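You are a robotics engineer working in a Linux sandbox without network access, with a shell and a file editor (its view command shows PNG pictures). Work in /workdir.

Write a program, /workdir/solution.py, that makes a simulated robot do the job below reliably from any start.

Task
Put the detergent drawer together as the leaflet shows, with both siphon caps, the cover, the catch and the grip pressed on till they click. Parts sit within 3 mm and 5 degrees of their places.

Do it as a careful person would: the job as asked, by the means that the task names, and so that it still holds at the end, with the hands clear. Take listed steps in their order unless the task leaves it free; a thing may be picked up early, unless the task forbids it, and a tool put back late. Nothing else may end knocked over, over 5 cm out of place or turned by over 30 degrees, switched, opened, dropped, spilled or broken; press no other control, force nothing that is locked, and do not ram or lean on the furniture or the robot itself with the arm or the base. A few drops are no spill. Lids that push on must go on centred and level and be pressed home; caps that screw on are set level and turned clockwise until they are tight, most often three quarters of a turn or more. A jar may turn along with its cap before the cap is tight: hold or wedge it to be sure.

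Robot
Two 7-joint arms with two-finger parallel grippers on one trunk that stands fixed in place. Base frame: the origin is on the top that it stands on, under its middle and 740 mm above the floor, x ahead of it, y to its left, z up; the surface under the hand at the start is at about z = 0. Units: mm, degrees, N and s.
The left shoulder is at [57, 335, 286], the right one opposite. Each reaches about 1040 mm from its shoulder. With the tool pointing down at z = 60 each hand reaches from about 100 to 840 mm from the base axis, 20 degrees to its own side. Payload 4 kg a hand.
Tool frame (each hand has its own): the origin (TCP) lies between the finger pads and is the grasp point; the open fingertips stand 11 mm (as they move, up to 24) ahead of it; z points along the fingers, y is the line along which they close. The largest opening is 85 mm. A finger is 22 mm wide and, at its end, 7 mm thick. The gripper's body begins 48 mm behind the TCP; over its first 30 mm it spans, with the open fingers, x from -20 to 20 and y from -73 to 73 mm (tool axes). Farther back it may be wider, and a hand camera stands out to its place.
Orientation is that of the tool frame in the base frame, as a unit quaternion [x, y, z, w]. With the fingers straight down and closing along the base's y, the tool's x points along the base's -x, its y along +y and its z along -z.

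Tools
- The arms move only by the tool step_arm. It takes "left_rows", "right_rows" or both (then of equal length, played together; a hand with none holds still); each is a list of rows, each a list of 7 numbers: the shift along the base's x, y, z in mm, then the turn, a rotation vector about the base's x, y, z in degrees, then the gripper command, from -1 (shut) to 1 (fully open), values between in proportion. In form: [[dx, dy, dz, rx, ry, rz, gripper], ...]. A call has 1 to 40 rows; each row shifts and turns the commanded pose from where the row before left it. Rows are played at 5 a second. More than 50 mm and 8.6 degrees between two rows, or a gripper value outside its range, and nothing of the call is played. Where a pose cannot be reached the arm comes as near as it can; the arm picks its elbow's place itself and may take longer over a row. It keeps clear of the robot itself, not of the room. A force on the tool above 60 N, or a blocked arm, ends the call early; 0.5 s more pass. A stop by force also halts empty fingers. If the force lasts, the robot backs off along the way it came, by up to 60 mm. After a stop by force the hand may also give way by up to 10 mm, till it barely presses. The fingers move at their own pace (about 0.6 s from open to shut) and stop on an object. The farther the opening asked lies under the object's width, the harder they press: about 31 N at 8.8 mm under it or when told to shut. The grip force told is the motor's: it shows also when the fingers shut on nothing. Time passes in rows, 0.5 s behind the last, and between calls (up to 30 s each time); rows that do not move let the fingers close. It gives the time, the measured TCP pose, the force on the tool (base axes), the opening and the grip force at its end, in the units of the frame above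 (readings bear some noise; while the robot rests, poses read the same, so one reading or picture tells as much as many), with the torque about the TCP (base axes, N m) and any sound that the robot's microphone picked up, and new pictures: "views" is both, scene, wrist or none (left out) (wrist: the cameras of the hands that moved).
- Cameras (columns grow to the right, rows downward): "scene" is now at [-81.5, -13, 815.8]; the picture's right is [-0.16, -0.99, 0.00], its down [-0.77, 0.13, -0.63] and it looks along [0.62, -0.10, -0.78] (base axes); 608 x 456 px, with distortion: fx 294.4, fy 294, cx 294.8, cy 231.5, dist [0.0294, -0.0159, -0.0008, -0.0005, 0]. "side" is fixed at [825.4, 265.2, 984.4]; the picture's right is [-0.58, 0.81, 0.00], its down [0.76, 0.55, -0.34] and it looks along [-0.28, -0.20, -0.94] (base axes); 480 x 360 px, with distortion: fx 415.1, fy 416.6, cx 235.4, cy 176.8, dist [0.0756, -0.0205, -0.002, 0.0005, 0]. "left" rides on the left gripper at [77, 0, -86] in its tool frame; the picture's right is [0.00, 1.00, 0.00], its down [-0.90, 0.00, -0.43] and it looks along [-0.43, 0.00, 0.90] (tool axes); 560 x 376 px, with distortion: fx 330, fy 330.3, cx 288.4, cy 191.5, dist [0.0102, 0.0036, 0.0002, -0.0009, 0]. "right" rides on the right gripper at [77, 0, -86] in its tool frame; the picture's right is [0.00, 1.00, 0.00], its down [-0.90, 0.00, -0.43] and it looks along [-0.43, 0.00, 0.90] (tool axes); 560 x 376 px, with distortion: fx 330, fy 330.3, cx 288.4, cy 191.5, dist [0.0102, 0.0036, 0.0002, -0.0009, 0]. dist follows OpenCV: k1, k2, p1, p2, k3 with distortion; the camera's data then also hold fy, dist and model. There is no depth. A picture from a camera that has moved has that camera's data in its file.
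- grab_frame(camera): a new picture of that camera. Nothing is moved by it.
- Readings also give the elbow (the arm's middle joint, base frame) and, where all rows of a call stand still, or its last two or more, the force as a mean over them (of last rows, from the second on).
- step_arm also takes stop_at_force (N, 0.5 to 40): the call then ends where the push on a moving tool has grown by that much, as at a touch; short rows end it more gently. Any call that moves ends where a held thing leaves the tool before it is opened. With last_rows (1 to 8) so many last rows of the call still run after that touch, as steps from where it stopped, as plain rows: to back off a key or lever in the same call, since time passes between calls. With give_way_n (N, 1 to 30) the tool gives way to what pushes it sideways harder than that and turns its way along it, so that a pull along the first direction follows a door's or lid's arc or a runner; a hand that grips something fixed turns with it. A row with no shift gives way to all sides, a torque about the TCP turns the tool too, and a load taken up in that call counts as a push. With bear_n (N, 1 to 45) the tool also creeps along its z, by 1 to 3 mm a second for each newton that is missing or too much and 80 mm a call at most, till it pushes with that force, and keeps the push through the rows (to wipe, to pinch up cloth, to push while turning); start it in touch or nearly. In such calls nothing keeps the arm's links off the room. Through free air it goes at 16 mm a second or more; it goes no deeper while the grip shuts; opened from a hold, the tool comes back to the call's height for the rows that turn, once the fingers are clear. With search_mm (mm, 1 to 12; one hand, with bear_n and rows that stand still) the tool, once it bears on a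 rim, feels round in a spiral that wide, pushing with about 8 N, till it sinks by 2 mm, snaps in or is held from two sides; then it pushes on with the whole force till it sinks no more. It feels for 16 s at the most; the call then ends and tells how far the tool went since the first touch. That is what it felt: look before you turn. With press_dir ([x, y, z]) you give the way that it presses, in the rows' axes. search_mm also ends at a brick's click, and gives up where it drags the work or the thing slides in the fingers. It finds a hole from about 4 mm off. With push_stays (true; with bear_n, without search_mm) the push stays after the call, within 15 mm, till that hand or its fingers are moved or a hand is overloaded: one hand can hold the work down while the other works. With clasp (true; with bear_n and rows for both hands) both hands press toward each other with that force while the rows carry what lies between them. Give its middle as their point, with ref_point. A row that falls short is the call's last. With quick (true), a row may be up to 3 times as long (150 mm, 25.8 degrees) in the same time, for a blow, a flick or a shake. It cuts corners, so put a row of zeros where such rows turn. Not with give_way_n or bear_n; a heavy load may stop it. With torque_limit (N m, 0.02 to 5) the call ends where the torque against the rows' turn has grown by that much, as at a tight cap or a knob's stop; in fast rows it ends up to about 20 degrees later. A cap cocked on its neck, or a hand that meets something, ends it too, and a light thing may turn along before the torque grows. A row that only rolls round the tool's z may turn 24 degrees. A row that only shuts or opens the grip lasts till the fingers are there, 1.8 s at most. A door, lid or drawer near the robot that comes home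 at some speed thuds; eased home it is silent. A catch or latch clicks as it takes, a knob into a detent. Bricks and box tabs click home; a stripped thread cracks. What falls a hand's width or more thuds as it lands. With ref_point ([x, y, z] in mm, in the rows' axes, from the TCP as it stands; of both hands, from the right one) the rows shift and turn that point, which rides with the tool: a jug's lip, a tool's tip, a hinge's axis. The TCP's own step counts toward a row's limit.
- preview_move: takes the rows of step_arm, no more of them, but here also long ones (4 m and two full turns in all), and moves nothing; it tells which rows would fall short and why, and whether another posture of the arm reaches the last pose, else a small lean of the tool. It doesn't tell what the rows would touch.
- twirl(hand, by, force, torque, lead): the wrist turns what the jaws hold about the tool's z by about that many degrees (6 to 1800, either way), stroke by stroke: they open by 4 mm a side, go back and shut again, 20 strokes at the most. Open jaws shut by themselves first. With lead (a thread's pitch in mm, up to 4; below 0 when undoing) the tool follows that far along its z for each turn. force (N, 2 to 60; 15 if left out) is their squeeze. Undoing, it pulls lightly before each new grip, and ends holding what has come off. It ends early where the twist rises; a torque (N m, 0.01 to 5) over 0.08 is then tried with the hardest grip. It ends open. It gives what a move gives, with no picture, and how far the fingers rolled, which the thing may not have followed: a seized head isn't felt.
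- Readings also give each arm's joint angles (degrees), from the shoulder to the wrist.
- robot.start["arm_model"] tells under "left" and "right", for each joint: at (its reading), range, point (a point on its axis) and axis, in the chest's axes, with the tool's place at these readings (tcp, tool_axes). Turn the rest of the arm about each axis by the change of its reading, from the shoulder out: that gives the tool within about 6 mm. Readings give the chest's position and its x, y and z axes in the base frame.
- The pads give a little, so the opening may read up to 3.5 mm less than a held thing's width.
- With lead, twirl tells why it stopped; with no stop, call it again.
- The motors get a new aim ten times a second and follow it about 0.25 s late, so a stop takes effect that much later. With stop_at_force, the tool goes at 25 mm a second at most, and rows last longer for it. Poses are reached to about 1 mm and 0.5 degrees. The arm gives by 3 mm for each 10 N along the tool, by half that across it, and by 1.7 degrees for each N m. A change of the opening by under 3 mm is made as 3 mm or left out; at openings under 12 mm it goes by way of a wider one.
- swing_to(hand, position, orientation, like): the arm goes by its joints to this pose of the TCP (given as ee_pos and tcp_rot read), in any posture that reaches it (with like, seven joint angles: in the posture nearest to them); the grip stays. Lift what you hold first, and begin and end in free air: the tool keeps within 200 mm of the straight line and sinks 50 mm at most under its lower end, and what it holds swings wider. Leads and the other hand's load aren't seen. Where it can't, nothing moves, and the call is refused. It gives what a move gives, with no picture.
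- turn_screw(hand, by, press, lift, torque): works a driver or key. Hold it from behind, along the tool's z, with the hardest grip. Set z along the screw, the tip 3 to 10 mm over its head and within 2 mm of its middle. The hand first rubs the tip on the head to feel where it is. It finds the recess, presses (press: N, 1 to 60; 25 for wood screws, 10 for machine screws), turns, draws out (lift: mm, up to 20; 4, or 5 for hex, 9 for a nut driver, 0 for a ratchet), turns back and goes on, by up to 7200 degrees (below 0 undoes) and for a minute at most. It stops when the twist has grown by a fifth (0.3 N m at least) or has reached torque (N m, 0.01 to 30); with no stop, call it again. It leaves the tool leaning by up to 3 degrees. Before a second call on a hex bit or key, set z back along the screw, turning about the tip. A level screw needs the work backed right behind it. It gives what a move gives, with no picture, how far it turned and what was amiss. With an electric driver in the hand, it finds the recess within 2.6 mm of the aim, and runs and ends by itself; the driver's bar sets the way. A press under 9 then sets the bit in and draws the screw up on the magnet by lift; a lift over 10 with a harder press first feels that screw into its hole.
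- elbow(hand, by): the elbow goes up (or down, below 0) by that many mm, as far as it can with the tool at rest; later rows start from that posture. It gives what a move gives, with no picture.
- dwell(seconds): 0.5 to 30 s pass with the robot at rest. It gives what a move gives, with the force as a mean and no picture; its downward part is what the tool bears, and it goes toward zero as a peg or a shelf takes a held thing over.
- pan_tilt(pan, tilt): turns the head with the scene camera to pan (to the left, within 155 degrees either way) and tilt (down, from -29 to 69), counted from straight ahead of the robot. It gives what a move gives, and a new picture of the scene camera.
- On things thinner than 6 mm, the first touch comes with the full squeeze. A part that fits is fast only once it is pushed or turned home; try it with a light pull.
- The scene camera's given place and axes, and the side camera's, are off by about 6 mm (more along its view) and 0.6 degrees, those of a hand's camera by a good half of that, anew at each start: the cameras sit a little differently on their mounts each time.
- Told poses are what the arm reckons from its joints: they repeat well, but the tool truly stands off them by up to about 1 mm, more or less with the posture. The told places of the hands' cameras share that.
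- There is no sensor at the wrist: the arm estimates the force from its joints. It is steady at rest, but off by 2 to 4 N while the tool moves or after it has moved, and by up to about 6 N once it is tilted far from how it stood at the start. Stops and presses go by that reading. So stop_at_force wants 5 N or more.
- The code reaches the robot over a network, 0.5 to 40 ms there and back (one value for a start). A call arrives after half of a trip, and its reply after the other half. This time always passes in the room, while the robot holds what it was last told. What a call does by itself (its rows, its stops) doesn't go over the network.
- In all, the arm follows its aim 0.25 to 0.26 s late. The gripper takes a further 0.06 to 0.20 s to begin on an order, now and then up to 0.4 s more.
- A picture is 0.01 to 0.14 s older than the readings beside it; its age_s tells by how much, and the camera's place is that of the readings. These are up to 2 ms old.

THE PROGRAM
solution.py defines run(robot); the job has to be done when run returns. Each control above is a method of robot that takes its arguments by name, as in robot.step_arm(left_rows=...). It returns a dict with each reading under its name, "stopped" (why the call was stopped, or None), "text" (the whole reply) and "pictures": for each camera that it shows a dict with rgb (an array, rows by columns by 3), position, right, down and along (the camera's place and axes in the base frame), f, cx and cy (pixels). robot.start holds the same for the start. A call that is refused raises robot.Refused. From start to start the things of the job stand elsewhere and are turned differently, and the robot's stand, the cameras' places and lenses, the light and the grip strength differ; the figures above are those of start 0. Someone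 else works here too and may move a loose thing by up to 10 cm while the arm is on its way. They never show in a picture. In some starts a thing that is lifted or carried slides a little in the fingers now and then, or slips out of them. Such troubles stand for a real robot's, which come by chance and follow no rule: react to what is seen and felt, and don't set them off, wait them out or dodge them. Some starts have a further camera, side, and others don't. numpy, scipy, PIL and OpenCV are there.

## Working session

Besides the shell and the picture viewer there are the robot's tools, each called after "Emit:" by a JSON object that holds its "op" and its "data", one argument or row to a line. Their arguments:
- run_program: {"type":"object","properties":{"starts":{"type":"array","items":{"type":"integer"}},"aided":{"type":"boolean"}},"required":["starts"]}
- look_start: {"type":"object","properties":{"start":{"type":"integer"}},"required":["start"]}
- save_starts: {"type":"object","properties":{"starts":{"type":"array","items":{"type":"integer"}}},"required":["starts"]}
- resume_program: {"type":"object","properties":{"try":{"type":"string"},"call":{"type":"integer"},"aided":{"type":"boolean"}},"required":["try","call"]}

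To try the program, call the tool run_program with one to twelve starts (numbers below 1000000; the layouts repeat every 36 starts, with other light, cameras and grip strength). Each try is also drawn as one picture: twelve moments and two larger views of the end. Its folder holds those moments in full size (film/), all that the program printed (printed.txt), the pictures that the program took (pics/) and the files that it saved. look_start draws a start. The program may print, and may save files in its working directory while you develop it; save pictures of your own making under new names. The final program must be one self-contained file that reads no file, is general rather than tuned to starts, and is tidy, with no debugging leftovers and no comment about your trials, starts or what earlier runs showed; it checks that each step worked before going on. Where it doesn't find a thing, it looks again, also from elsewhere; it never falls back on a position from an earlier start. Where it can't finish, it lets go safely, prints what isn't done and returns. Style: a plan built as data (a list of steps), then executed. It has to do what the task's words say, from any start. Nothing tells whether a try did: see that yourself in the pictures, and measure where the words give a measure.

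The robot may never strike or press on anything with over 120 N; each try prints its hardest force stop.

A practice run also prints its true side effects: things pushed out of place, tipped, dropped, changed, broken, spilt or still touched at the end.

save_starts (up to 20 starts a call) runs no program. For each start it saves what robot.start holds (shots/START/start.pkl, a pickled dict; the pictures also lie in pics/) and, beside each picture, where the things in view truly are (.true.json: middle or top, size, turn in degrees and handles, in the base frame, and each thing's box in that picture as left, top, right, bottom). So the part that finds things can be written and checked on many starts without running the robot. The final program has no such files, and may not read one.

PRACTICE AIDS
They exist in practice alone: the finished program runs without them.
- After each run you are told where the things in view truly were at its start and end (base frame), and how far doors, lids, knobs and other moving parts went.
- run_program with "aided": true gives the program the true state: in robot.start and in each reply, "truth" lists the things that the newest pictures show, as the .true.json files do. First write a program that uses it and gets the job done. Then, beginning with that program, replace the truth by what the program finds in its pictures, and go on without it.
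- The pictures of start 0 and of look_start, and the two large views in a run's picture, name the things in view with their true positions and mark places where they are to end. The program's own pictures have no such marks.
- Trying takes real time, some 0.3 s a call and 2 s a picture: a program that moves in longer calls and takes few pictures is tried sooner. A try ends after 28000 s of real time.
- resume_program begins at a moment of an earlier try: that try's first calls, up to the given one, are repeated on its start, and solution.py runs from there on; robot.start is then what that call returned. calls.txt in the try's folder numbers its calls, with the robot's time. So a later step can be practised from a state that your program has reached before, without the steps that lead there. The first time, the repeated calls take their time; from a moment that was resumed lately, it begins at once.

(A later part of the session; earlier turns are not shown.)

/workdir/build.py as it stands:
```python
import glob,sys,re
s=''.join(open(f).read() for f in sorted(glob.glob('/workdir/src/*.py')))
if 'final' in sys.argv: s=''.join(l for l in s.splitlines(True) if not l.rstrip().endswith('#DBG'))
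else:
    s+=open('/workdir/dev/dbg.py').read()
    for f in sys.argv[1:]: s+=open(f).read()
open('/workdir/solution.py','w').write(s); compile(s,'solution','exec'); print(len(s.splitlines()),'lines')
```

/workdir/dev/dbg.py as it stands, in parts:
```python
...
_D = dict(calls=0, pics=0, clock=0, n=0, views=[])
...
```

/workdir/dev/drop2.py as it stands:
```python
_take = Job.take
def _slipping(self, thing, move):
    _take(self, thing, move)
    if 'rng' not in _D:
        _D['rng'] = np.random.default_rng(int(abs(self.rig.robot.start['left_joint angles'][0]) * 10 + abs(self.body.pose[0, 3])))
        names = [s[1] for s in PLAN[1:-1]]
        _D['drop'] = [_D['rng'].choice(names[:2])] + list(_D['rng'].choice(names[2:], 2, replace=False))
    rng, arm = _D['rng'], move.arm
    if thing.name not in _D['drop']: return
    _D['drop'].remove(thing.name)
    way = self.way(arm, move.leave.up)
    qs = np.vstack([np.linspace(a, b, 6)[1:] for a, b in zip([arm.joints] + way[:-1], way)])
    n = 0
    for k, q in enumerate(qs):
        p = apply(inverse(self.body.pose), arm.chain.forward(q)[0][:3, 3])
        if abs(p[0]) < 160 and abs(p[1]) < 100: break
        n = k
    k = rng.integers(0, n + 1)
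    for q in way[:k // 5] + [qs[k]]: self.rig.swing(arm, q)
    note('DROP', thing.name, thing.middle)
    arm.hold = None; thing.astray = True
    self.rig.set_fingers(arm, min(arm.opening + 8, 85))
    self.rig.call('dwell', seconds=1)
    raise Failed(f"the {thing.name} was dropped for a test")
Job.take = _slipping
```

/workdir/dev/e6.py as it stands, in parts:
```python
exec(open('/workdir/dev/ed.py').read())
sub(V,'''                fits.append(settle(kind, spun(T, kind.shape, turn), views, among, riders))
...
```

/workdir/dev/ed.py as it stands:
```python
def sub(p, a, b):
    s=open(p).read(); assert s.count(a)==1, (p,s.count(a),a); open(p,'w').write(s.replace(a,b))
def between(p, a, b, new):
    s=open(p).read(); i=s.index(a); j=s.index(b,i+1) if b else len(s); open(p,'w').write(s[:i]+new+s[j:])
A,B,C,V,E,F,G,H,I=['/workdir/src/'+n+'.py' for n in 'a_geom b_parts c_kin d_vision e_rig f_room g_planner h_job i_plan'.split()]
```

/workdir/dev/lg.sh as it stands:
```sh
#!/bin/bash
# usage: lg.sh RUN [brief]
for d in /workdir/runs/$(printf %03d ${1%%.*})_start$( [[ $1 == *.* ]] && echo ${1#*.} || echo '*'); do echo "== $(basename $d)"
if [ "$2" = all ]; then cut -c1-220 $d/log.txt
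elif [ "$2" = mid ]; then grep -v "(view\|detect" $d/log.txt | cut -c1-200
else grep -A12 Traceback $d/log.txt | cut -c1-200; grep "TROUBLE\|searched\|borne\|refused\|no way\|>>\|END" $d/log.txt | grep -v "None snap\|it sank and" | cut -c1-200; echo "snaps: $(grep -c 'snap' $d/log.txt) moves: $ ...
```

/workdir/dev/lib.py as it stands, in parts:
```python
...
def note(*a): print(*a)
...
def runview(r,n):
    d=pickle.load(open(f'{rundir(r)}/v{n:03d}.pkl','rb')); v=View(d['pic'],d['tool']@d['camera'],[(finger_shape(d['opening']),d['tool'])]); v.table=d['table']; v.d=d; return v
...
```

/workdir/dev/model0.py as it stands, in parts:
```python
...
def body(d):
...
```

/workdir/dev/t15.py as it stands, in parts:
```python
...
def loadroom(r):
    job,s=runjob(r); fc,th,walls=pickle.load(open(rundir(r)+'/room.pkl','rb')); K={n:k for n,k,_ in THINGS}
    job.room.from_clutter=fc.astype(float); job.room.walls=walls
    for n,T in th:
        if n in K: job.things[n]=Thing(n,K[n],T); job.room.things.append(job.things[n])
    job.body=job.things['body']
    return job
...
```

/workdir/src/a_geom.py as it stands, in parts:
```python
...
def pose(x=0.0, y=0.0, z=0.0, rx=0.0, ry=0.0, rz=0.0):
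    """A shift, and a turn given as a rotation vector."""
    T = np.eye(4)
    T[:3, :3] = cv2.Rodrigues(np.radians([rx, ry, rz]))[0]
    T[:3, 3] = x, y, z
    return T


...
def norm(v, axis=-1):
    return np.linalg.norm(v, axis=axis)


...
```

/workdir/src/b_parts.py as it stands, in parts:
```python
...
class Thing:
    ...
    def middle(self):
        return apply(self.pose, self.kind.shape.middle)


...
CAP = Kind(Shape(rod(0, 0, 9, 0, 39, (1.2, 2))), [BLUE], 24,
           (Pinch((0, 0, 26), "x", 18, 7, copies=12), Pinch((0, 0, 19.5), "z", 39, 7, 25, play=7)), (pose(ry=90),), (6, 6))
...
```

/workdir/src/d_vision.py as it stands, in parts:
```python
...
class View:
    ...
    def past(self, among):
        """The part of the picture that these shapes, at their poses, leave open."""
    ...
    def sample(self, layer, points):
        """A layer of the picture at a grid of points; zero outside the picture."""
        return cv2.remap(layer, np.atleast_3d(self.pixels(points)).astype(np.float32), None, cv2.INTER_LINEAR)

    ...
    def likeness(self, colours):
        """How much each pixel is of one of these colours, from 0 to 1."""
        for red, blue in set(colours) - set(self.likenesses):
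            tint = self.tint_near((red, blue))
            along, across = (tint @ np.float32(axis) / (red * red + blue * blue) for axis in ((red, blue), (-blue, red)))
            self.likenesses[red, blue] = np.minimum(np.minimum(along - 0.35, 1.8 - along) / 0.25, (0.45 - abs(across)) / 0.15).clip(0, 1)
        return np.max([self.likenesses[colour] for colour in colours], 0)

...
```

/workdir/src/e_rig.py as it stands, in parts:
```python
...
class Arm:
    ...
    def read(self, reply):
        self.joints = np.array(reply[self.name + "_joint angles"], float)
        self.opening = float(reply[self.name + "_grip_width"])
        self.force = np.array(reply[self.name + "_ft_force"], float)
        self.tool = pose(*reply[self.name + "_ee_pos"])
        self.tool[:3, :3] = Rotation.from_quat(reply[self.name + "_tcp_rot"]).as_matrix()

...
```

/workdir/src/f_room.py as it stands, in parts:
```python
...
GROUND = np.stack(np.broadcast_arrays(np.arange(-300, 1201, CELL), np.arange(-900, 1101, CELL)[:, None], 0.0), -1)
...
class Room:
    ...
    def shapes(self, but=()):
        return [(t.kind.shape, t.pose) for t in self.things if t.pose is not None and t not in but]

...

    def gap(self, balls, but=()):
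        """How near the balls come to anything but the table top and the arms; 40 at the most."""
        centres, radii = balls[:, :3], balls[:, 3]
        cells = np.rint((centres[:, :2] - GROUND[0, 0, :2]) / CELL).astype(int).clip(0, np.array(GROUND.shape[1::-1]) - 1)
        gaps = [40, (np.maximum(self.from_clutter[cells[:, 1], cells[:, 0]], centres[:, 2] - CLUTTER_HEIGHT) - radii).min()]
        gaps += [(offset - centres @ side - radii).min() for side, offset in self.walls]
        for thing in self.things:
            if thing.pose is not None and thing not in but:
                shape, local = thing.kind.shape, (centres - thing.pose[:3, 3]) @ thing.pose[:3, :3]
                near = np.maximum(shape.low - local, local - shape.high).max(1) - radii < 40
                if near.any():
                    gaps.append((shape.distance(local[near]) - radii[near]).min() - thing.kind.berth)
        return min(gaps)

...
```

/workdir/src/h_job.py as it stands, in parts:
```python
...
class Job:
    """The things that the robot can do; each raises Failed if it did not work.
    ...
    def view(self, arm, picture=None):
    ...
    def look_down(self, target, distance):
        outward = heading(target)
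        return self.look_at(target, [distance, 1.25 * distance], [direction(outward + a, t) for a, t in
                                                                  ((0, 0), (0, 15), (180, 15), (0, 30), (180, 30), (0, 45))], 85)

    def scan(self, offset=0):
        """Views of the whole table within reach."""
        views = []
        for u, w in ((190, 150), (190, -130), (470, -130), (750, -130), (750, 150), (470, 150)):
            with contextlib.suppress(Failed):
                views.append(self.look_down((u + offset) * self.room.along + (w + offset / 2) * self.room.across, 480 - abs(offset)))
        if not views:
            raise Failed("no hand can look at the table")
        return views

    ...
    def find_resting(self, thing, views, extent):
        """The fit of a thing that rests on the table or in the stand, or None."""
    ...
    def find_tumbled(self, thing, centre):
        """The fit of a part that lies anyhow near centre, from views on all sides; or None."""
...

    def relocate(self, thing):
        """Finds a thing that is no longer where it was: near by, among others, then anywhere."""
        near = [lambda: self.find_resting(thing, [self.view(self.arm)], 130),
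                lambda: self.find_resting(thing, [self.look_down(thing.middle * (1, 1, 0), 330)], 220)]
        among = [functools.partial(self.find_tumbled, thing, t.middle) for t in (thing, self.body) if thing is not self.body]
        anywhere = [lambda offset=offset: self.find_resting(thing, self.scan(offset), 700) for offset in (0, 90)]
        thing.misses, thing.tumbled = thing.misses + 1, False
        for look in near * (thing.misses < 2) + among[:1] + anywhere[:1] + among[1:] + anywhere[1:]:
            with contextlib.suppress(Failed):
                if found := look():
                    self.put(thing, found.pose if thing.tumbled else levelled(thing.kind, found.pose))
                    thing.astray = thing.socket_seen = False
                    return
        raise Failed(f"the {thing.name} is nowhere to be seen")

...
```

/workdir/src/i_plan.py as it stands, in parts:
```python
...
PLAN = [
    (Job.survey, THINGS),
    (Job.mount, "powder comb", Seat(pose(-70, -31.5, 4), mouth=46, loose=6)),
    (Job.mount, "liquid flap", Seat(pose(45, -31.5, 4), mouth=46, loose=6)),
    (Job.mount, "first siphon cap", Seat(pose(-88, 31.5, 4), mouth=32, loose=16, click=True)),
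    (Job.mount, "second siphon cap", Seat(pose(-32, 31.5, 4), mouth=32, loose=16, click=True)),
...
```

```bash
cd /workdir && cat > /tmp/e.py <<'E'
exec(open('/workdir/dev/ed.py').read())
sub(F,'''    def gap(self, balls, but=()):''','''    def likeliest_place(self, thing, views):
        """Where on the table, away from the other things, the views show most of a thing's colour."""
        masks = [view.past(self.shapes([thing])) for view in views]
        like = sum(view.sample(view.likeness(thing.kind.colours) * mask, GROUND) for view, mask in zip(views, masks))
        like /= sum(view.sample(mask, GROUND) for view, mask in zip(views, masks)) + 1
        inland = np.all([GROUND @ side < offset - 40 for side, offset in self.edges], 0) & (norm(GROUND) < 950)
        return GROUND.reshape(-1, 3)[ndimage.gaussian_filter(like * inland * (self.from_clutter > 0), 3).argmax()]

    def gap(self, balls, but=()):''')
between(H,'    def relocate(self, thing):','            with contextlib.suppress(Failed):\n                if found := look()','''    def relocate(self, thing):
        """Finds a thing that is no longer where it was: near by, among others, then anywhere."""
        near = [lambda: self.find_resting(thing, [self.view(self.arm)], 130),
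                lambda: self.find_resting(thing, [self.look_down(thing.middle * (1, 1, 0), 330)], 220)]
        places = [lambda: thing.middle, lambda: self.body.middle, lambda: self.room.likeliest_place(thing, self.scan(45))]
        among = [lambda place=place: self.find_tumbled(thing, place()) for place in places if thing is not self.body]
        anywhere = [lambda offset=offset: self.find_resting(thing, self.scan(offset), 700) for offset in (0, 90)]
        thing.misses, thing.tumbled = thing.misses + 1, False
        for look in near * (thing.misses < 2) + among[:1] + anywhere[:1] + among[1:] + anywhere[1:]:
''')
E
python /tmp/e.py && python build.py && cat > dev/t40.py <<'E'
exec(open('/workdir/dev/t15.py').read().split("if __name__")[0])
import os
job=loadroom('27.43')
V=[runview('27.43',n) for n in range(22,28)]
job.things['powder comb'].pose=job.body.pose@PLAN[1][2].pose
for n,t in job.things.items():
    if n not in('leaflet','stand'): print(n,t.middle.round(),job.room.likeliest_place(t,V))
for r in ('27.41','27.45','27.52','26.39','26.60'):
    job=loadroom(r); V=[runview(r,n) for n in range(2,8)]
    print(r,[(n,round(norm((t.middle-job.room.likeliest_place(t,V))[:2]))) for n,t in job.things.items() if n not in('leaflet','stand','body')])
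E
python dev/t40.py
```

```text
2036 lines
body [578. 122.  25.] [575. 135.   0.]
liquid flap [715.  36.  36.] [895. 170.   0.]
powder comb [616.  51.  36.] [-160.  120.    0.]
softener cover [629. -86.  12.] [605. -85.   0.]
front panel [274.  56.  39.] [280.  35.   0.]
release catch [ 731. -128.   10.] [ 735. -130.    0.]
first siphon cap [529. -60.   9.] [530. -60.   0.]
second siphon cap [820. -71.   9.] [825. -70.   0.]
grip [405. -44.   8.] [405. -45.   0.]
27.41 [('liquid flap', 63), ('powder comb', 60), ('softener cover', 6), ('front panel', 19), ('release catch', 2), ('first siphon cap', 4), ('second siphon cap', 4), ('grip', 1)]
27.45 [('liquid flap', 1694), ('powder comb', 58), ('softener cover', 8), ('front panel', 26), ('release catch', 1), ('first siphon cap', 2), ('second siphon cap', 1), ('grip', 3)]
27.52 [('liquid flap', 56), ('powder comb', 521), ('softener cover', 2), ('front panel', 10), ('release catch', 1), ('first siphon cap', 2), ('second siphon cap', 2), ('grip', 3)]
26.39 [('liquid flap', 58), ('powder comb', 388), ('softener cover', 15), ('front panel', 15), ('release catch', 3), ('first siphon cap', 1), ('second siphon cap', 6), ('grip', 2)]
26.60 [('liquid flap', 177), ('powder comb', 45), ('softener cover', 19), ('front panel', 18), ('release catch', 0), ('first siphon cap', 5), ('second siphon cap', 5), ('grip', 5)]
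```

Emit:
{"op": "run_program", "data": {
  "starts": [43,53,54,56,57,58,59,61,63,64,65,66],
  "aided": true
}}

```text
start 43: the program ran to its end; ended at 684 s after 364 calls; force stops 0; side effects: none; picture: runs/028_start43/film.png
truly, at the start (base frame, mm): detergent drawer body middle [578.0, 123.0, 26.0], turned 95.0 degrees; liquid flap middle [715.0, 37.0, 38.0], turned -170.0 degrees; powder comb middle [764.0, 45.0, 38.0], turned -170.0 degrees; drawer front panel middle [276.0, 56.0, 40.0], turned 10.0 degrees; siphon cap middle [530.0, -59.0, 9.0], turned 111.0 degrees; siphon cap middle [821.0, -70.0, 9.0], turned 22.0 degrees; softener cover middle [629.0, -85.0, 13.0], turned 177.0 degrees; release catch middle [731.0, -128.0, 10.0], turned -32.0 degrees; drawer grip middle [406.0, -43.0, 8.0], turned 128.0 degrees; detergent drawer leaflet middle [523.0, -334.0, 133.0], turned 172.0 degrees; slotted drying stand middle [739.0, 41.0, 9.0], turned -170.0 degrees
truly, at the end (base frame, mm): detergent drawer body middle [583.0, 121.0, 26.0], turned 97.0 degrees; liquid flap middle [609.0, 165.0, 37.0], turned -83.0 degrees; powder comb middle [623.0, 51.0, 37.0], turned -83.0 degrees; drawer front panel middle [567.0, 248.0, 41.0], turned 97.0 degrees; siphon cap middle [563.0, 25.0, 24.0], turned 112.0 degrees; siphon cap middle [556.0, 81.0, 24.0], turned 82.0 degrees; softener cover middle [559.0, 53.0, 58.0], turned 97.0 degrees; release catch middle [544.0, 172.0, 50.0], turned 5.0 degrees; drawer grip middle [566.0, 252.0, 79.0], turned 97.0 degrees

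start 53: the program ran to its end; ended at 675 s after 355 calls; force stops 0; side effects: none; picture: runs/028_start53/film.png
truly, at the start (base frame, mm): detergent drawer body middle [207.0, 417.0, 26.0], turned -51.0 degrees; liquid flap middle [399.0, 421.0, 38.0], turned -123.0 degrees; powder comb middle [426.0, 463.0, 38.0], turned -123.0 degrees; drawer front panel middle [130.0, 205.0, 40.0], turned -44.0 degrees; siphon cap middle [343.0, 115.0, 9.0], turned 154.0 degrees; siphon cap middle [263.0, 235.0, 9.0], turned 86.0 degrees; softener cover middle [373.0, 280.0, 13.0], turned 91.0 degrees; release catch middle [60.0, 48.0, 10.0], turned -43.0 degrees; drawer grip middle [261.0, 111.0, 8.0], turned 133.0 degrees; detergent drawer leaflet middle [560.0, 85.0, 133.0], turned -143.0 degrees; slotted drying stand middle [413.0, 442.0, 9.0], turned -123.0 degrees; medium bamboo cane middle [541.0, 541.0, 17.0], turned -135.0 degrees; thick bamboo cane middle [572.0, 572.0, 19.0], turned -135.0 degrees; thin bamboo cane middle [603.0, 603.0, 16.0], turned -135.0 degrees; cane rest middle [618.0, 619.0, 7.0], turned -135.0 degrees; thin bamboo cane middle [634.0, 635.0, 16.0], turned -135.0 degrees
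truly, at the end (base frame, mm): detergent drawer body middle [208.0, 420.0, 26.0], turned -51.0 degrees; liquid flap middle [210.0, 368.0, 37.0], turned 129.0 degrees; powder comb middle [137.0, 458.0, 37.0], turned -51.0 degrees; drawer front panel middle [288.0, 320.0, 41.0], turned -51.0 degrees; siphon cap middle [210.0, 468.0, 24.0], turned -156.0 degrees; siphon cap middle [175.0, 512.0, 24.0], turned 9.0 degrees; softener cover middle [193.0, 490.0, 58.0], turned 129.0 degrees; release catch middle [268.0, 396.0, 50.0], turned -125.0 degrees; drawer grip middle [290.0, 317.0, 79.0], turned 128.0 degrees

start 54: the program ran to its end; ended at 709 s after 386 calls; force stops 0; side effects: none; picture: runs/028_start54/film.png
truly, at the start (base frame, mm): detergent drawer body middle [470.0, 131.0, 26.0], turned -168.0 degrees; liquid flap middle [696.0, 98.0, 38.0], turned -146.0 degrees; powder comb middle [738.0, 126.0, 38.0], turned -146.0 degrees; drawer front panel middle [284.0, 2.0, 40.0], turned -2.0 degrees; siphon cap middle [461.0, -100.0, 9.0], turned -47.0 degrees; siphon cap middle [490.0, 7.0, 9.0], turned 89.0 degrees; softener cover middle [594.0, -58.0, 13.0], turned -156.0 degrees; release catch middle [401.0, -97.0, 10.0], turned 152.0 degrees; drawer grip middle [448.0, -40.0, 8.0], turned -93.0 degrees; detergent drawer leaflet middle [490.0, -266.0, 133.0], turned 175.0 degrees; slotted drying stand middle [717.0, 112.0, 9.0], turned -146.0 degrees
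truly, at the end (base frame, mm): detergent drawer body middle [472.0, 133.0, 26.0], turned -168.0 degrees; liquid flap middle [425.0, 156.0, 37.0], turned -168.0 degrees; powder comb middle [538.0, 180.0, 37.0], turned -168.0 degrees; drawer front panel middle [348.0, 107.0, 41.0], turned -168.0 degrees; siphon cap middle [569.0, 122.0, 24.0], turned -10.0 degrees; siphon cap middle [514.0, 110.0, 24.0], turned 29.0 degrees; softener cover middle [542.0, 116.0, 58.0], turned -168.0 degrees; release catch middle [425.0, 91.0, 50.0], turned 59.0 degrees; drawer grip middle [343.0, 106.0, 79.0], turned 12.0 degrees

start 56: the program ran to its end; ended at 654 s after 361 calls; force stops 0; side effects: none; picture: runs/028_start56/film.png
truly, at the start (base frame, mm): detergent drawer body middle [568.0, 139.0, 26.0], turned -153.0 degrees; liquid flap middle [677.0, -56.0, 38.0], turned 171.0 degrees; powder comb middle [727.0, -64.0, 38.0], turned 171.0 degrees; drawer front panel middle [287.0, 128.0, 40.0], turned -75.0 degrees; siphon cap middle [752.0, 173.0, 9.0], turned -16.0 degrees; siphon cap middle [597.0, -66.0, 9.0], turned -5.0 degrees; softener cover middle [467.0, -64.0, 13.0], turned 167.0 degrees; release catch middle [264.0, -46.0, 10.0], turned -155.0 degrees; drawer grip middle [589.0, -133.0, 8.0], turned 69.0 degrees; detergent drawer leaflet middle [462.0, -305.0, 133.0], turned -178.0 degrees; slotted drying stand middle [702.0, -60.0, 9.0], turned 171.0 degrees
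truly, at the end (base frame, mm): detergent drawer body middle [568.0, 137.0, 26.0], turned -153.0 degrees; liquid flap middle [517.0, 146.0, 37.0], turned -153.0 degrees; powder comb middle [620.0, 197.0, 37.0], turned -153.0 degrees; drawer front panel middle [453.0, 79.0, 41.0], turned -153.0 degrees; siphon cap middle [614.0, 125.0, 24.0], turned 122.0 degrees; siphon cap middle [664.0, 150.0, 24.0], turned -61.0 degrees; softener cover middle [639.0, 137.0, 58.0], turned -153.0 degrees; release catch middle [532.0, 83.0, 50.0], turned 131.0 degrees; drawer grip middle [449.0, 77.0, 79.0], turned 26.0 degrees

start 57: the program ran to its end; ended at 610 s after 331 calls; force stops 0; side effects: none; picture: runs/028_start57/film.png
truly, at the start (base frame, mm): detergent drawer body middle [340.0, 136.0, 26.0], turned 12.0 degrees; liquid flap middle [682.0, -135.0, 38.0], turned -165.0 degrees; powder comb middle [730.0, -122.0, 38.0], turned -165.0 degrees; drawer front panel middle [211.0, -112.0, 40.0], turned 108.0 degrees; siphon cap middle [559.0, -154.0, 9.0], turned -176.0 degrees; siphon cap middle [648.0, 100.0, 9.0], turned -64.0 degrees; softener cover middle [555.0, -61.0, 13.0], turned 2.0 degrees; release catch middle [688.0, 15.0, 10.0], turned -99.0 degrees; drawer grip middle [384.0, -98.0, 8.0], turned -42.0 degrees; detergent drawer leaflet middle [431.0, -314.0, 133.0], turned -174.0 degrees; slotted drying stand middle [706.0, -128.0, 9.0], turned -165.0 degrees
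truly, at the end (base frame, mm): detergent drawer body middle [342.0, 140.0, 26.0], turned 12.0 degrees; liquid flap middle [389.0, 118.0, 37.0], turned -168.0 degrees; powder comb middle [275.0, 94.0, 37.0], turned -168.0 degrees; drawer front panel middle [467.0, 166.0, 41.0], turned 12.0 degrees; siphon cap middle [245.0, 152.0, 24.0], turned -96.0 degrees; siphon cap middle [300.0, 163.0, 24.0], turned -4.0 degrees; softener cover middle [273.0, 157.0, 58.0], turned 12.0 degrees; release catch middle [390.0, 182.0, 50.0], turned -56.0 degrees; drawer grip middle [471.0, 167.0, 79.0], turned 12.0 degrees

start 58: the program ran to its end; ended at 649 s after 343 calls; force stops 0; side effects: none; picture: runs/028_start58/film.png
truly, at the start (base frame, mm): detergent drawer body middle [483.0, 151.0, 26.0], turned 118.0 degrees; liquid flap middle [716.0, -58.0, 38.0], turned -160.0 degrees; powder comb middle [763.0, -41.0, 38.0], turned -160.0 degrees; drawer front panel middle [281.0, 145.0, 40.0], turned -179.0 degrees; siphon cap middle [639.0, -33.0, 9.0], turned -52.0 degrees; siphon cap middle [573.0, -60.0, 9.0], turned -96.0 degrees; softener cover middle [470.0, -124.0, 13.0], turned -162.0 degrees; release catch middle [673.0, -194.0, 10.0], turned 22.0 degrees; drawer grip middle [328.0, -98.0, 8.0], turned -11.0 degrees; detergent drawer leaflet middle [516.0, -334.0, 133.0], turned 177.0 degrees; slotted drying stand middle [739.0, -49.0, 9.0], turned -160.0 degrees
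truly, at the end (base frame, mm): detergent drawer body middle [485.0, 158.0, 26.0], turned 118.0 degrees; liquid flap middle [494.0, 209.0, 37.0], turned -62.0 degrees; powder comb middle [548.0, 107.0, 37.0], turned 118.0 degrees; drawer front panel middle [426.0, 271.0, 41.0], turned 118.0 degrees; siphon cap middle [474.0, 111.0, 24.0], turned -65.0 degrees; siphon cap middle [500.0, 61.0, 24.0], turned -63.0 degrees; softener cover middle [487.0, 86.0, 58.0], turned 118.0 degrees; release catch middle [432.0, 193.0, 50.0], turned 145.0 degrees; drawer grip middle [424.0, 275.0, 79.0], turned -62.0 degrees

start 59: the program ran to its end; ended at 604 s after 323 calls; force stops 0; side effects: none; picture: runs/028_start59/film.png
truly, at the start (base frame, mm): detergent drawer body middle [440.0, 63.0, 26.0], turned -86.0 degrees; liquid flap middle [604.0, 76.0, 38.0], turned -162.0 degrees; powder comb middle [651.0, 92.0, 38.0], turned -162.0 degrees; drawer front panel middle [294.0, 169.0, 40.0], turned -38.0 degrees; siphon cap middle [620.0, -49.0, 9.0], turned 5.0 degrees; siphon cap middle [559.0, -64.0, 9.0], turned -136.0 degrees; softener cover middle [387.0, -161.0, 13.0], turned 165.0 degrees; release catch middle [640.0, -114.0, 10.0], turned 121.0 degrees; drawer grip middle [250.0, -137.0, 8.0], turned -140.0 degrees; detergent drawer leaflet middle [462.0, -330.0, 133.0], turned 179.0 degrees; slotted drying stand middle [627.0, 84.0, 9.0], turned -162.0 degrees; medium bamboo cane middle [815.0, 0.0, 17.0], turned 180.0 degrees
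truly, at the end (base frame, mm): detergent drawer body middle [440.0, 63.0, 26.0], turned -85.0 degrees; liquid flap middle [412.0, 19.0, 37.0], turned 95.0 degrees; powder comb middle [402.0, 135.0, 37.0], turned -85.0 degrees; drawer front panel middle [451.0, -64.0, 41.0], turned -85.0 degrees; siphon cap middle [463.0, 158.0, 24.0], turned 170.0 degrees; siphon cap middle [468.0, 102.0, 24.0], turned -100.0 degrees; softener cover middle [465.0, 130.0, 58.0], turned -85.0 degrees; release catch middle [476.0, 10.0, 50.0], turned 127.0 degrees; drawer grip middle [452.0, -69.0, 79.0], turned 95.0 degrees

start 61: the program ran to its end; ended at 626 s after 346 calls; force stops 0; side effects: none; picture: runs/028_start61/film.png
truly, at the start (base frame, mm): detergent drawer body middle [580.0, 185.0, 26.0], turned -126.0 degrees; liquid flap middle [778.0, 76.0, 38.0], turned 173.0 degrees; powder comb middle [828.0, 70.0, 38.0], turned 173.0 degrees; drawer front panel middle [373.0, 19.0, 40.0], turned 179.0 degrees; siphon cap middle [602.0, -35.0, 9.0], turned -47.0 degrees; siphon cap middle [699.0, -64.0, 9.0], turned -106.0 degrees; softener cover middle [276.0, 20.0, 13.0], turned 14.0 degrees; release catch middle [634.0, -83.0, 10.0], turned -90.0 degrees; drawer grip middle [444.0, -11.0, 8.0], turned 78.0 degrees; detergent drawer leaflet middle [501.0, -310.0, 133.0], turned -176.0 degrees
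truly, at the end (base frame, mm): detergent drawer body middle [584.0, 182.0, 26.0], turned -127.0 degrees; liquid flap middle [534.0, 168.0, 37.0], turned -127.0 degrees; powder comb middle [602.0, 261.0, 37.0], turned -127.0 degrees; drawer front panel middle [508.0, 80.0, 41.0], turned -127.0 degrees; siphon cap middle [664.0, 238.0, 24.0], turned 128.0 degrees; siphon cap middle [631.0, 193.0, 24.0], turned 144.0 degrees; softener cover middle [647.0, 215.0, 58.0], turned 53.0 degrees; release catch middle [576.0, 119.0, 50.0], turned 23.0 degrees; drawer grip middle [505.0, 76.0, 79.0], turned 54.0 degrees

start 63: the program ran to its end; ended at 535 s after 284 calls; force stops 0; side effects: none; picture: runs/028_start63/film.png
truly, at the start (base frame, mm): detergent drawer body middle [624.0, 219.0, 26.0], turned -155.0 degrees; liquid flap middle [689.0, 7.0, 38.0], turned -154.0 degrees; powder comb middle [733.0, 29.0, 38.0], turned -154.0 degrees; drawer front panel middle [317.0, 98.0, 40.0], turned 151.0 degrees; siphon cap middle [730.0, -175.0, 9.0], turned -175.0 degrees; siphon cap middle [742.0, -105.0, 9.0], turned -151.0 degrees; softener cover middle [243.0, -49.0, 13.0], turned -1.0 degrees; release catch middle [506.0, -115.0, 10.0], turned 150.0 degrees; drawer grip middle [545.0, 43.0, 8.0], turned 166.0 degrees; detergent drawer leaflet middle [550.0, -324.0, 133.0], turned 173.0 degrees; slotted drying stand middle [711.0, 18.0, 9.0], turned -154.0 degrees
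truly, at the end (base frame, mm): detergent drawer body middle [621.0, 221.0, 26.0], turned -154.0 degrees; liquid flap middle [571.0, 230.0, 37.0], turned -154.0 degrees; powder comb middle [674.0, 282.0, 37.0], turned -154.0 degrees; drawer front panel middle [507.0, 164.0, 41.0], turned -153.0 degrees; siphon cap middle [668.0, 209.0, 24.0], turned 107.0 degrees; siphon cap middle [718.0, 234.0, 24.0], turned 125.0 degrees; softener cover middle [693.0, 221.0, 58.0], turned 26.0 degrees; release catch middle [586.0, 168.0, 50.0], turned 73.0 degrees; drawer grip middle [503.0, 162.0, 79.0], turned -153.0 degrees

start 64: the program ran to its end; ended at 561 s after 308 calls; force stops 0; side effects: none; picture: runs/028_start64/film.png
truly, at the start (base frame, mm): detergent drawer body middle [522.0, 115.0, 26.0], turned -73.0 degrees; liquid flap middle [666.0, 5.0, 38.0], turned 174.0 degrees; powder comb middle [716.0, 0.0, 38.0], turned 174.0 degrees; drawer front panel middle [233.0, 114.0, 40.0], turned -50.0 degrees; siphon cap middle [595.0, -167.0, 9.0], turned 130.0 degrees; siphon cap middle [443.0, -123.0, 9.0], turned -122.0 degrees; softener cover middle [559.0, -89.0, 13.0], turned -171.0 degrees; release catch middle [359.0, 43.0, 10.0], turned 25.0 degrees; drawer grip middle [264.0, -109.0, 8.0], turned -100.0 degrees; detergent drawer leaflet middle [483.0, -329.0, 133.0], turned -173.0 degrees; slotted drying stand middle [691.0, 2.0, 9.0], turned 174.0 degrees
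truly, at the end (base frame, mm): detergent drawer body middle [523.0, 113.0, 26.0], turned -74.0 degrees; liquid flap middle [504.0, 65.0, 37.0], turned 106.0 degrees; powder comb middle [473.0, 176.0, 37.0], turned -74.0 degrees; drawer front panel middle [557.0, -9.0, 41.0], turned -74.0 degrees; siphon cap middle [543.0, 157.0, 24.0], turned 93.0 degrees; siphon cap middle [528.0, 211.0, 24.0], turned -174.0 degrees; softener cover middle [535.0, 184.0, 58.0], turned -74.0 degrees; release catch middle [568.0, 68.0, 50.0], turned 25.0 degrees; drawer grip middle [558.0, -14.0, 79.0], turned -74.0 degrees

start 65: the program ran to its end; ended at 628 s after 332 calls; force stops 0; side effects: none; picture: runs/028_start65/film.png
truly, at the start (base frame, mm): detergent drawer body middle [254.0, 409.0, 26.0], turned 142.0 degrees; liquid flap middle [534.0, 397.0, 38.0], turned -121.0 degrees; powder comb middle [560.0, 440.0, 38.0], turned -121.0 degrees; drawer front panel middle [162.0, 90.0, 40.0], turned -96.0 degrees; siphon cap middle [487.0, 223.0, 9.0], turned 83.0 degrees; siphon cap middle [298.0, 111.0, 9.0], turned -33.0 degrees; softener cover middle [340.0, 206.0, 13.0], turned -136.0 degrees; release catch middle [355.0, 486.0, 10.0], turned -37.0 degrees; drawer grip middle [442.0, 159.0, 8.0], turned 111.0 degrees; detergent drawer leaflet middle [573.0, 60.0, 133.0], turned -132.0 degrees; slotted drying stand middle [547.0, 418.0, 9.0], turned -121.0 degrees; medium bamboo cane middle [611.0, 541.0, 17.0], turned -135.0 degrees; thick bamboo cane middle [643.0, 572.0, 19.0], turned -135.0 degrees; thin bamboo cane middle [674.0, 603.0, 16.0], turned -135.0 degrees
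truly, at the end (base frame, mm): detergent drawer body middle [254.0, 408.0, 26.0], turned 143.0 degrees; liquid flap middle [240.0, 458.0, 37.0], turned -37.0 degrees; powder comb middle [332.0, 388.0, 37.0], turned -37.0 degrees; drawer front panel middle [152.0, 485.0, 41.0], turned 143.0 degrees; siphon cap middle [264.0, 361.0, 24.0], turned -32.0 degrees; siphon cap middle [308.0, 327.0, 24.0], turned -66.0 degrees; softener cover middle [286.0, 344.0, 58.0], turned -37.0 degrees; release catch middle [191.0, 417.0, 50.0], turned -75.0 degrees; drawer grip middle [149.0, 488.0, 79.0], turned 143.0 degrees

start 66: the program ran to its end; ended at 553 s after 301 calls; force stops 0; side effects: none; picture: runs/028_start66/film.png
truly, at the start (base frame, mm): detergent drawer body middle [568.0, 140.0, 26.0], turned 122.0 degrees; liquid flap middle [739.0, 96.0, 38.0], turned 170.0 degrees; powder comb middle [788.0, 87.0, 38.0], turned 170.0 degrees; drawer front panel middle [246.0, 90.0, 40.0], turned -136.0 degrees; siphon cap middle [693.0, -60.0, 9.0], turned 119.0 degrees; siphon cap middle [769.0, -43.0, 9.0], turned -156.0 degrees; softener cover middle [587.0, -108.0, 13.0], turned -52.0 degrees; release catch middle [299.0, -148.0, 10.0], turned 70.0 degrees; drawer grip middle [415.0, -121.0, 8.0], turned 64.0 degrees; detergent drawer leaflet middle [556.0, -326.0, 133.0], turned 178.0 degrees
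truly, at the end (base frame, mm): detergent drawer body middle [571.0, 138.0, 26.0], turned 122.0 degrees; liquid flap middle [576.0, 189.0, 37.0], turned 122.0 degrees; powder comb middle [637.0, 91.0, 37.0], turned 122.0 degrees; drawer front panel middle [504.0, 246.0, 41.0], turned 122.0 degrees; siphon cap middle [593.0, 43.0, 24.0], turned -148.0 degrees; siphon cap middle [563.0, 91.0, 24.0], turned 122.0 degrees; softener cover middle [578.0, 67.0, 58.0], turned -58.0 degrees; release catch middle [515.0, 169.0, 50.0], turned -167.0 degrees; drawer grip middle [502.0, 250.0, 79.0], turned 122.0 degrees
```

```bash
cd /workdir; cp -r src bak/src_11; dev/lg.sh 28 | grep -v "changed by as much\|no way\|>>\|refused\|END" | cut -c1-110
```

```text
== 028_start43
[328 626s] TROUBLE the grip has left the fingers
snaps: 5 moves: 11
== 028_start53
[274 529s] searched [0.6  0.36 0.78] [ 0.6  0.6 -0.1] 3
snaps: 5 moves: 10
== 028_start54
[46 103s] TROUBLE the powder comb has left the fingers
snaps: 5 moves: 12
== 028_start56
[60 124s] TROUBLE the liquid flap has left the fingers
[296 560s] TROUBLE the front panel has left the fingers
[334 619s] TROUBLE the grip has left the fingers
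snaps: 5 moves: 13
== 028_start57
[94 205s] TROUBLE the first siphon cap is not where it was
[132 272s] searched [ 0.87 -0.98  0.06] [-0.9 -1.9 -0.1] 1
[260 490s] searched [0.15 0.13 0.83] [-2.2 -1.2  8.4] 3
snaps: 5 moves: 10
== 028_start58
[271 518s] searched [-0.45  0.15 -0.55] [-1.7 -0.7  2.1] 3
snaps: 5 moves: 10
== 028_start59
[285 535s] searched [ 0.81 -2.88 -2.36] [ 0.1 -0.2  0. ] 4
snaps: 5 moves: 9
== 028_start61
[55 122s] TROUBLE the liquid flap is not where it was
snaps: 5 moves: 11
== 028_start63
snaps: 5 moves: 8
== 028_start64
snaps: 5 moves: 9
== 028_start65
[245 479s] searched [0.48 0.02 0.92] [-1.4  2.8  7.2] 3
[301 576s] searched [-2.06  0.03 -2.45] [0.6 1.1 3.1] 4
snaps: 5 moves: 10
== 028_start66
[246 456s] searched [-1.3   0.27 -0.58] [0.4 1.  1.7] 4
snaps: 5 moves: 9
```

```bash
cd /workdir && sed -e "s/_D\['drop'\] = .*/_D['drop'] = ['release catch'] * 3 + ['first siphon cap', 'grip', 'grip']/" dev/drop2.py > dev/drop4.py && cat >> dev/drop4.py <<'E'
PLAN[:] = [PLAN[k] for k in (0, 3, 6, 7, 8, 9)]
_relocate, _resting, _tumbled = Job.relocate, Job.find_resting, Job.find_tumbled
def _hard(self, thing):
    if thing.kind is CAP and not _D.get('hard'):
        _D['hard'] = calls = [0]
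        def tumbled(self, t, c):
            calls.append(0)
            note('forced search', len(calls), c)
            if len(calls) < 4: return None
            Job.find_resting = _resting
            return _tumbled(self, t, c)
        Job.find_resting, Job.find_tumbled = lambda *a: None, tumbled
    try: _relocate(self, thing)
    finally: Job.find_resting, Job.find_tumbled = _resting, _tumbled
Job.relocate = _hard
E
python build.py dev/drop4.py
```

```text
2076 lines
```

Emit:
{"op": "run_program", "data": {
  "starts": [10,67,68,69,70,71],
  "aided": true
}}

```text
start 10: the program ran to its end; ended at 624 s after 364 calls; force stops 0; side effects: none; picture: runs/029_start10/film.png
truly, at the start (base frame, mm): detergent drawer body middle [432.0, 160.0, 26.0], turned 11.0 degrees; liquid flap middle [660.0, 11.0, 38.0], turned -161.0 degrees; powder comb middle [708.0, 27.0, 38.0], turned -161.0 degrees; drawer front panel middle [258.0, -20.0, 40.0], turned 9.0 degrees; siphon cap middle [537.0, -48.0, 9.0], turned -174.0 degrees; siphon cap middle [534.0, 32.0, 9.0], turned 103.0 degrees; softener cover middle [419.0, -21.0, 13.0], turned -164.0 degrees; release catch middle [602.0, 207.0, 10.0], turned -4.0 degrees; drawer grip middle [130.0, 17.0, 8.0], turned 35.0 degrees; detergent drawer leaflet middle [471.0, -293.0, 133.0], turned -176.0 degrees; slotted drying stand middle [684.0, 19.0, 9.0], turned -161.0 degrees
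truly, at the end (base frame, mm): detergent drawer body middle [434.0, 160.0, 26.0], turned 11.0 degrees; liquid flap middle [660.0, 11.0, 38.0], turned -161.0 degrees; powder comb middle [708.0, 27.0, 38.0], turned -161.0 degrees; drawer front panel middle [559.0, 184.0, 41.0], turned 11.0 degrees; siphon cap middle [537.0, -48.0, 9.0], turned -174.0 degrees; siphon cap middle [337.0, 173.0, 24.0], turned 33.0 degrees; softener cover middle [419.0, -21.0, 13.0], turned -164.0 degrees; release catch middle [483.0, 201.0, 50.0], turned 116.0 degrees; drawer grip middle [564.0, 185.0, 79.0], turned 11.0 degrees

start 67: the program ran to its end; ended at 1054 s after 508 calls; force stops 0; side effects: none; picture: runs/029_start67/film.png
truly, at the start (base frame, mm): detergent drawer body middle [575.0, 181.0, 26.0], turned 85.0 degrees; liquid flap middle [771.0, -5.0, 38.0], turned 166.0 degrees; powder comb middle [820.0, -17.0, 38.0], turned 166.0 degrees; drawer front panel middle [369.0, 22.0, 40.0], turned -168.0 degrees; siphon cap middle [715.0, 88.0, 9.0], turned 151.0 degrees; siphon cap middle [670.0, 5.0, 9.0], turned 109.0 degrees; softener cover middle [564.0, -107.0, 13.0], turned 164.0 degrees; release catch middle [479.0, -29.0, 10.0], turned 167.0 degrees; drawer grip middle [433.0, -145.0, 8.0], turned -32.0 degrees; detergent drawer leaflet middle [495.0, -332.0, 133.0], turned 173.0 degrees
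truly, at the end (base frame, mm): detergent drawer body middle [573.0, 168.0, 26.0], turned 84.0 degrees; liquid flap middle [771.0, -5.0, 38.0], turned 166.0 degrees; powder comb middle [820.0, -17.0, 38.0], turned 166.0 degrees; drawer front panel middle [369.0, 22.0, 40.0], turned -168.0 degrees; siphon cap middle [715.0, 88.0, 9.0], turned 151.0 degrees; siphon cap middle [531.0, 80.0, 24.0], turned 47.0 degrees; softener cover middle [564.0, -107.0, 13.0], turned 164.0 degrees; release catch middle [535.0, 250.0, 16.0], turned 9.0 degrees; drawer grip middle [433.0, -145.0, 8.0], turned -32.0 degrees
Stopped, as the release catch cannot be gripped as it lies.  Not fitted: release catch, front panel, grip.

start 68: the program ran to its end; ended at 623 s after 305 calls; force stops 0; side effects: none; picture: runs/029_start68/film.png
truly, at the start (base frame, mm): detergent drawer body middle [394.0, 138.0, 26.0], turned 72.0 degrees; liquid flap middle [640.0, -4.0, 38.0], turned -162.0 degrees; powder comb middle [688.0, 12.0, 38.0], turned -162.0 degrees; drawer front panel middle [170.0, 59.0, 40.0], turned 24.0 degrees; siphon cap middle [666.0, -184.0, 9.0], turned 153.0 degrees; siphon cap middle [637.0, -97.0, 9.0], turned -61.0 degrees; softener cover middle [313.0, -88.0, 13.0], turned -177.0 degrees; release catch middle [255.0, 1.0, 10.0], turned 167.0 degrees; drawer grip middle [198.0, -81.0, 8.0], turned 168.0 degrees; detergent drawer leaflet middle [342.0, -339.0, 133.0], turned -174.0 degrees; slotted drying stand middle [664.0, 4.0, 9.0], turned -162.0 degrees
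truly, at the end (base frame, mm): detergent drawer body middle [394.0, 139.0, 26.0], turned 72.0 degrees; liquid flap middle [640.0, -4.0, 38.0], turned -162.0 degrees; powder comb middle [688.0, 12.0, 38.0], turned -162.0 degrees; drawer front panel middle [170.0, 59.0, 40.0], turned 24.0 degrees; siphon cap middle [666.0, -184.0, 9.0], turned 153.0 degrees; siphon cap middle [335.0, 61.0, 24.0], turned 116.0 degrees; softener cover middle [313.0, -88.0, 13.0], turned -177.0 degrees; release catch middle [234.0, 133.0, 10.0], turned -114.0 degrees; drawer grip middle [198.0, -81.0, 8.0], turned 168.0 degrees
Stopped, as the release catch is not where it was.  Not fitted: release catch, front panel, grip.

start 69: the program ran to its end; ended at 1220 s after 582 calls; force stops 0; side effects: none; picture: runs/029_start69/film.png
truly, at the start (base frame, mm): detergent drawer body middle [522.0, 154.0, 26.0], turned -135.0 degrees; liquid flap middle [795.0, 72.0, 38.0], turned -157.0 degrees; powder comb middle [841.0, 92.0, 38.0], turned -157.0 degrees; drawer front panel middle [344.0, 132.0, 40.0], turned -11.0 degrees; siphon cap middle [450.0, -146.0, 9.0], turned -52.0 degrees; siphon cap middle [666.0, -114.0, 9.0], turned -136.0 degrees; softener cover middle [537.0, -58.0, 13.0], turned -160.0 degrees; release catch middle [505.0, -150.0, 10.0], turned -107.0 degrees; drawer grip middle [367.0, -94.0, 8.0], turned -151.0 degrees; detergent drawer leaflet middle [470.0, -302.0, 133.0], turned 175.0 degrees
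truly, at the end (base frame, mm): detergent drawer body middle [526.0, 152.0, 26.0], turned -134.0 degrees; liquid flap middle [795.0, 72.0, 38.0], turned -157.0 degrees; powder comb middle [841.0, 92.0, 38.0], turned -157.0 degrees; drawer front panel middle [438.0, 60.0, 41.0], turned -134.0 degrees; siphon cap middle [414.0, -173.0, 9.0], turned 37.0 degrees; siphon cap middle [613.0, 197.0, 24.0], turned -179.0 degrees; softener cover middle [537.0, -58.0, 13.0], turned -160.0 degrees; release catch middle [510.0, 90.0, 50.0], turned 92.0 degrees; drawer grip middle [435.0, 57.0, 79.0], turned 46.0 degrees

start 70: the program ran to its end; ended at 787 s after 396 calls; force stops 0; side effects: none; picture: runs/029_start70/film.png
truly, at the start (base frame, mm): detergent drawer body middle [270.0, 505.0, 26.0], turned -99.0 degrees; liquid flap middle [453.0, 608.0, 38.0], turned -162.0 degrees; powder comb middle [501.0, 624.0, 38.0], turned -162.0 degrees; drawer front panel middle [281.0, 299.0, 40.0], turned 137.0 degrees; siphon cap middle [638.0, 540.0, 9.0], turned 167.0 degrees; siphon cap middle [525.0, 423.0, 9.0], turned 93.0 degrees; softener cover middle [417.0, 314.0, 13.0], turned 30.0 degrees; release catch middle [372.0, 182.0, 10.0], turned 121.0 degrees; drawer grip middle [285.0, 188.0, 8.0], turned 166.0 degrees; detergent drawer leaflet middle [568.0, 168.0, 133.0], turned -140.0 degrees; slotted drying stand middle [477.0, 616.0, 9.0], turned -162.0 degrees; medium bamboo cane middle [611.0, 683.0, 17.0], turned -135.0 degrees; thick bamboo cane middle [642.0, 714.0, 19.0], turned -135.0 degrees
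truly, at the end (base frame, mm): detergent drawer body middle [309.0, 551.0, 26.0], turned -99.0 degrees; liquid flap middle [453.0, 609.0, 38.0], turned -163.0 degrees; powder comb middle [501.0, 624.0, 38.0], turned -162.0 degrees; drawer front panel middle [281.0, 299.0, 40.0], turned 137.0 degrees; siphon cap middle [638.0, 540.0, 9.0], turned 167.0 degrees; siphon cap middle [355.0, 637.0, 24.0], turned -67.0 degrees; softener cover middle [417.0, 314.0, 13.0], turned 31.0 degrees; release catch middle [321.0, 514.0, 16.0], turned -162.0 degrees; drawer grip middle [285.0, 188.0, 8.0], turned 166.0 degrees
Stopped, as the release catch is not home.  Not fitted: release catch, front panel, grip.

start 71: the program ran to its end; ended at 768 s after 457 calls; force stops 0; side effects: none; picture: runs/029_start71/film.png
truly, at the start (base frame, mm): detergent drawer body middle [392.0, 148.0, 26.0], turned -133.0 degrees; liquid flap middle [629.0, -33.0, 38.0], turned 162.0 degrees; powder comb middle [677.0, -48.0, 38.0], turned 162.0 degrees; drawer front panel middle [166.0, 135.0, 40.0], turned 178.0 degrees; siphon cap middle [662.0, -187.0, 9.0], turned 152.0 degrees; siphon cap middle [647.0, 111.0, 9.0], turned 147.0 degrees; softener cover middle [317.0, -124.0, 13.0], turned -169.0 degrees; release catch middle [560.0, 64.0, 10.0], turned -12.0 degrees; drawer grip middle [181.0, 0.0, 8.0], turned -157.0 degrees; detergent drawer leaflet middle [391.0, -329.0, 133.0], turned -169.0 degrees; slotted drying stand middle [653.0, -41.0, 9.0], turned 162.0 degrees
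truly, at the end (base frame, mm): detergent drawer body middle [397.0, 150.0, 26.0], turned -133.0 degrees; liquid flap middle [629.0, -33.0, 38.0], turned 162.0 degrees; powder comb middle [677.0, -48.0, 38.0], turned 162.0 degrees; drawer front panel middle [310.0, 57.0, 41.0], turned -133.0 degrees; siphon cap middle [662.0, -187.0, 9.0], turned 152.0 degrees; siphon cap middle [483.0, 196.0, 24.0], turned 153.0 degrees; softener cover middle [317.0, -124.0, 13.0], turned -169.0 degrees; release catch middle [382.0, 88.0, 50.0], turned -169.0 degrees; drawer grip middle [307.0, 54.0, 79.0], turned 47.0 degrees
```

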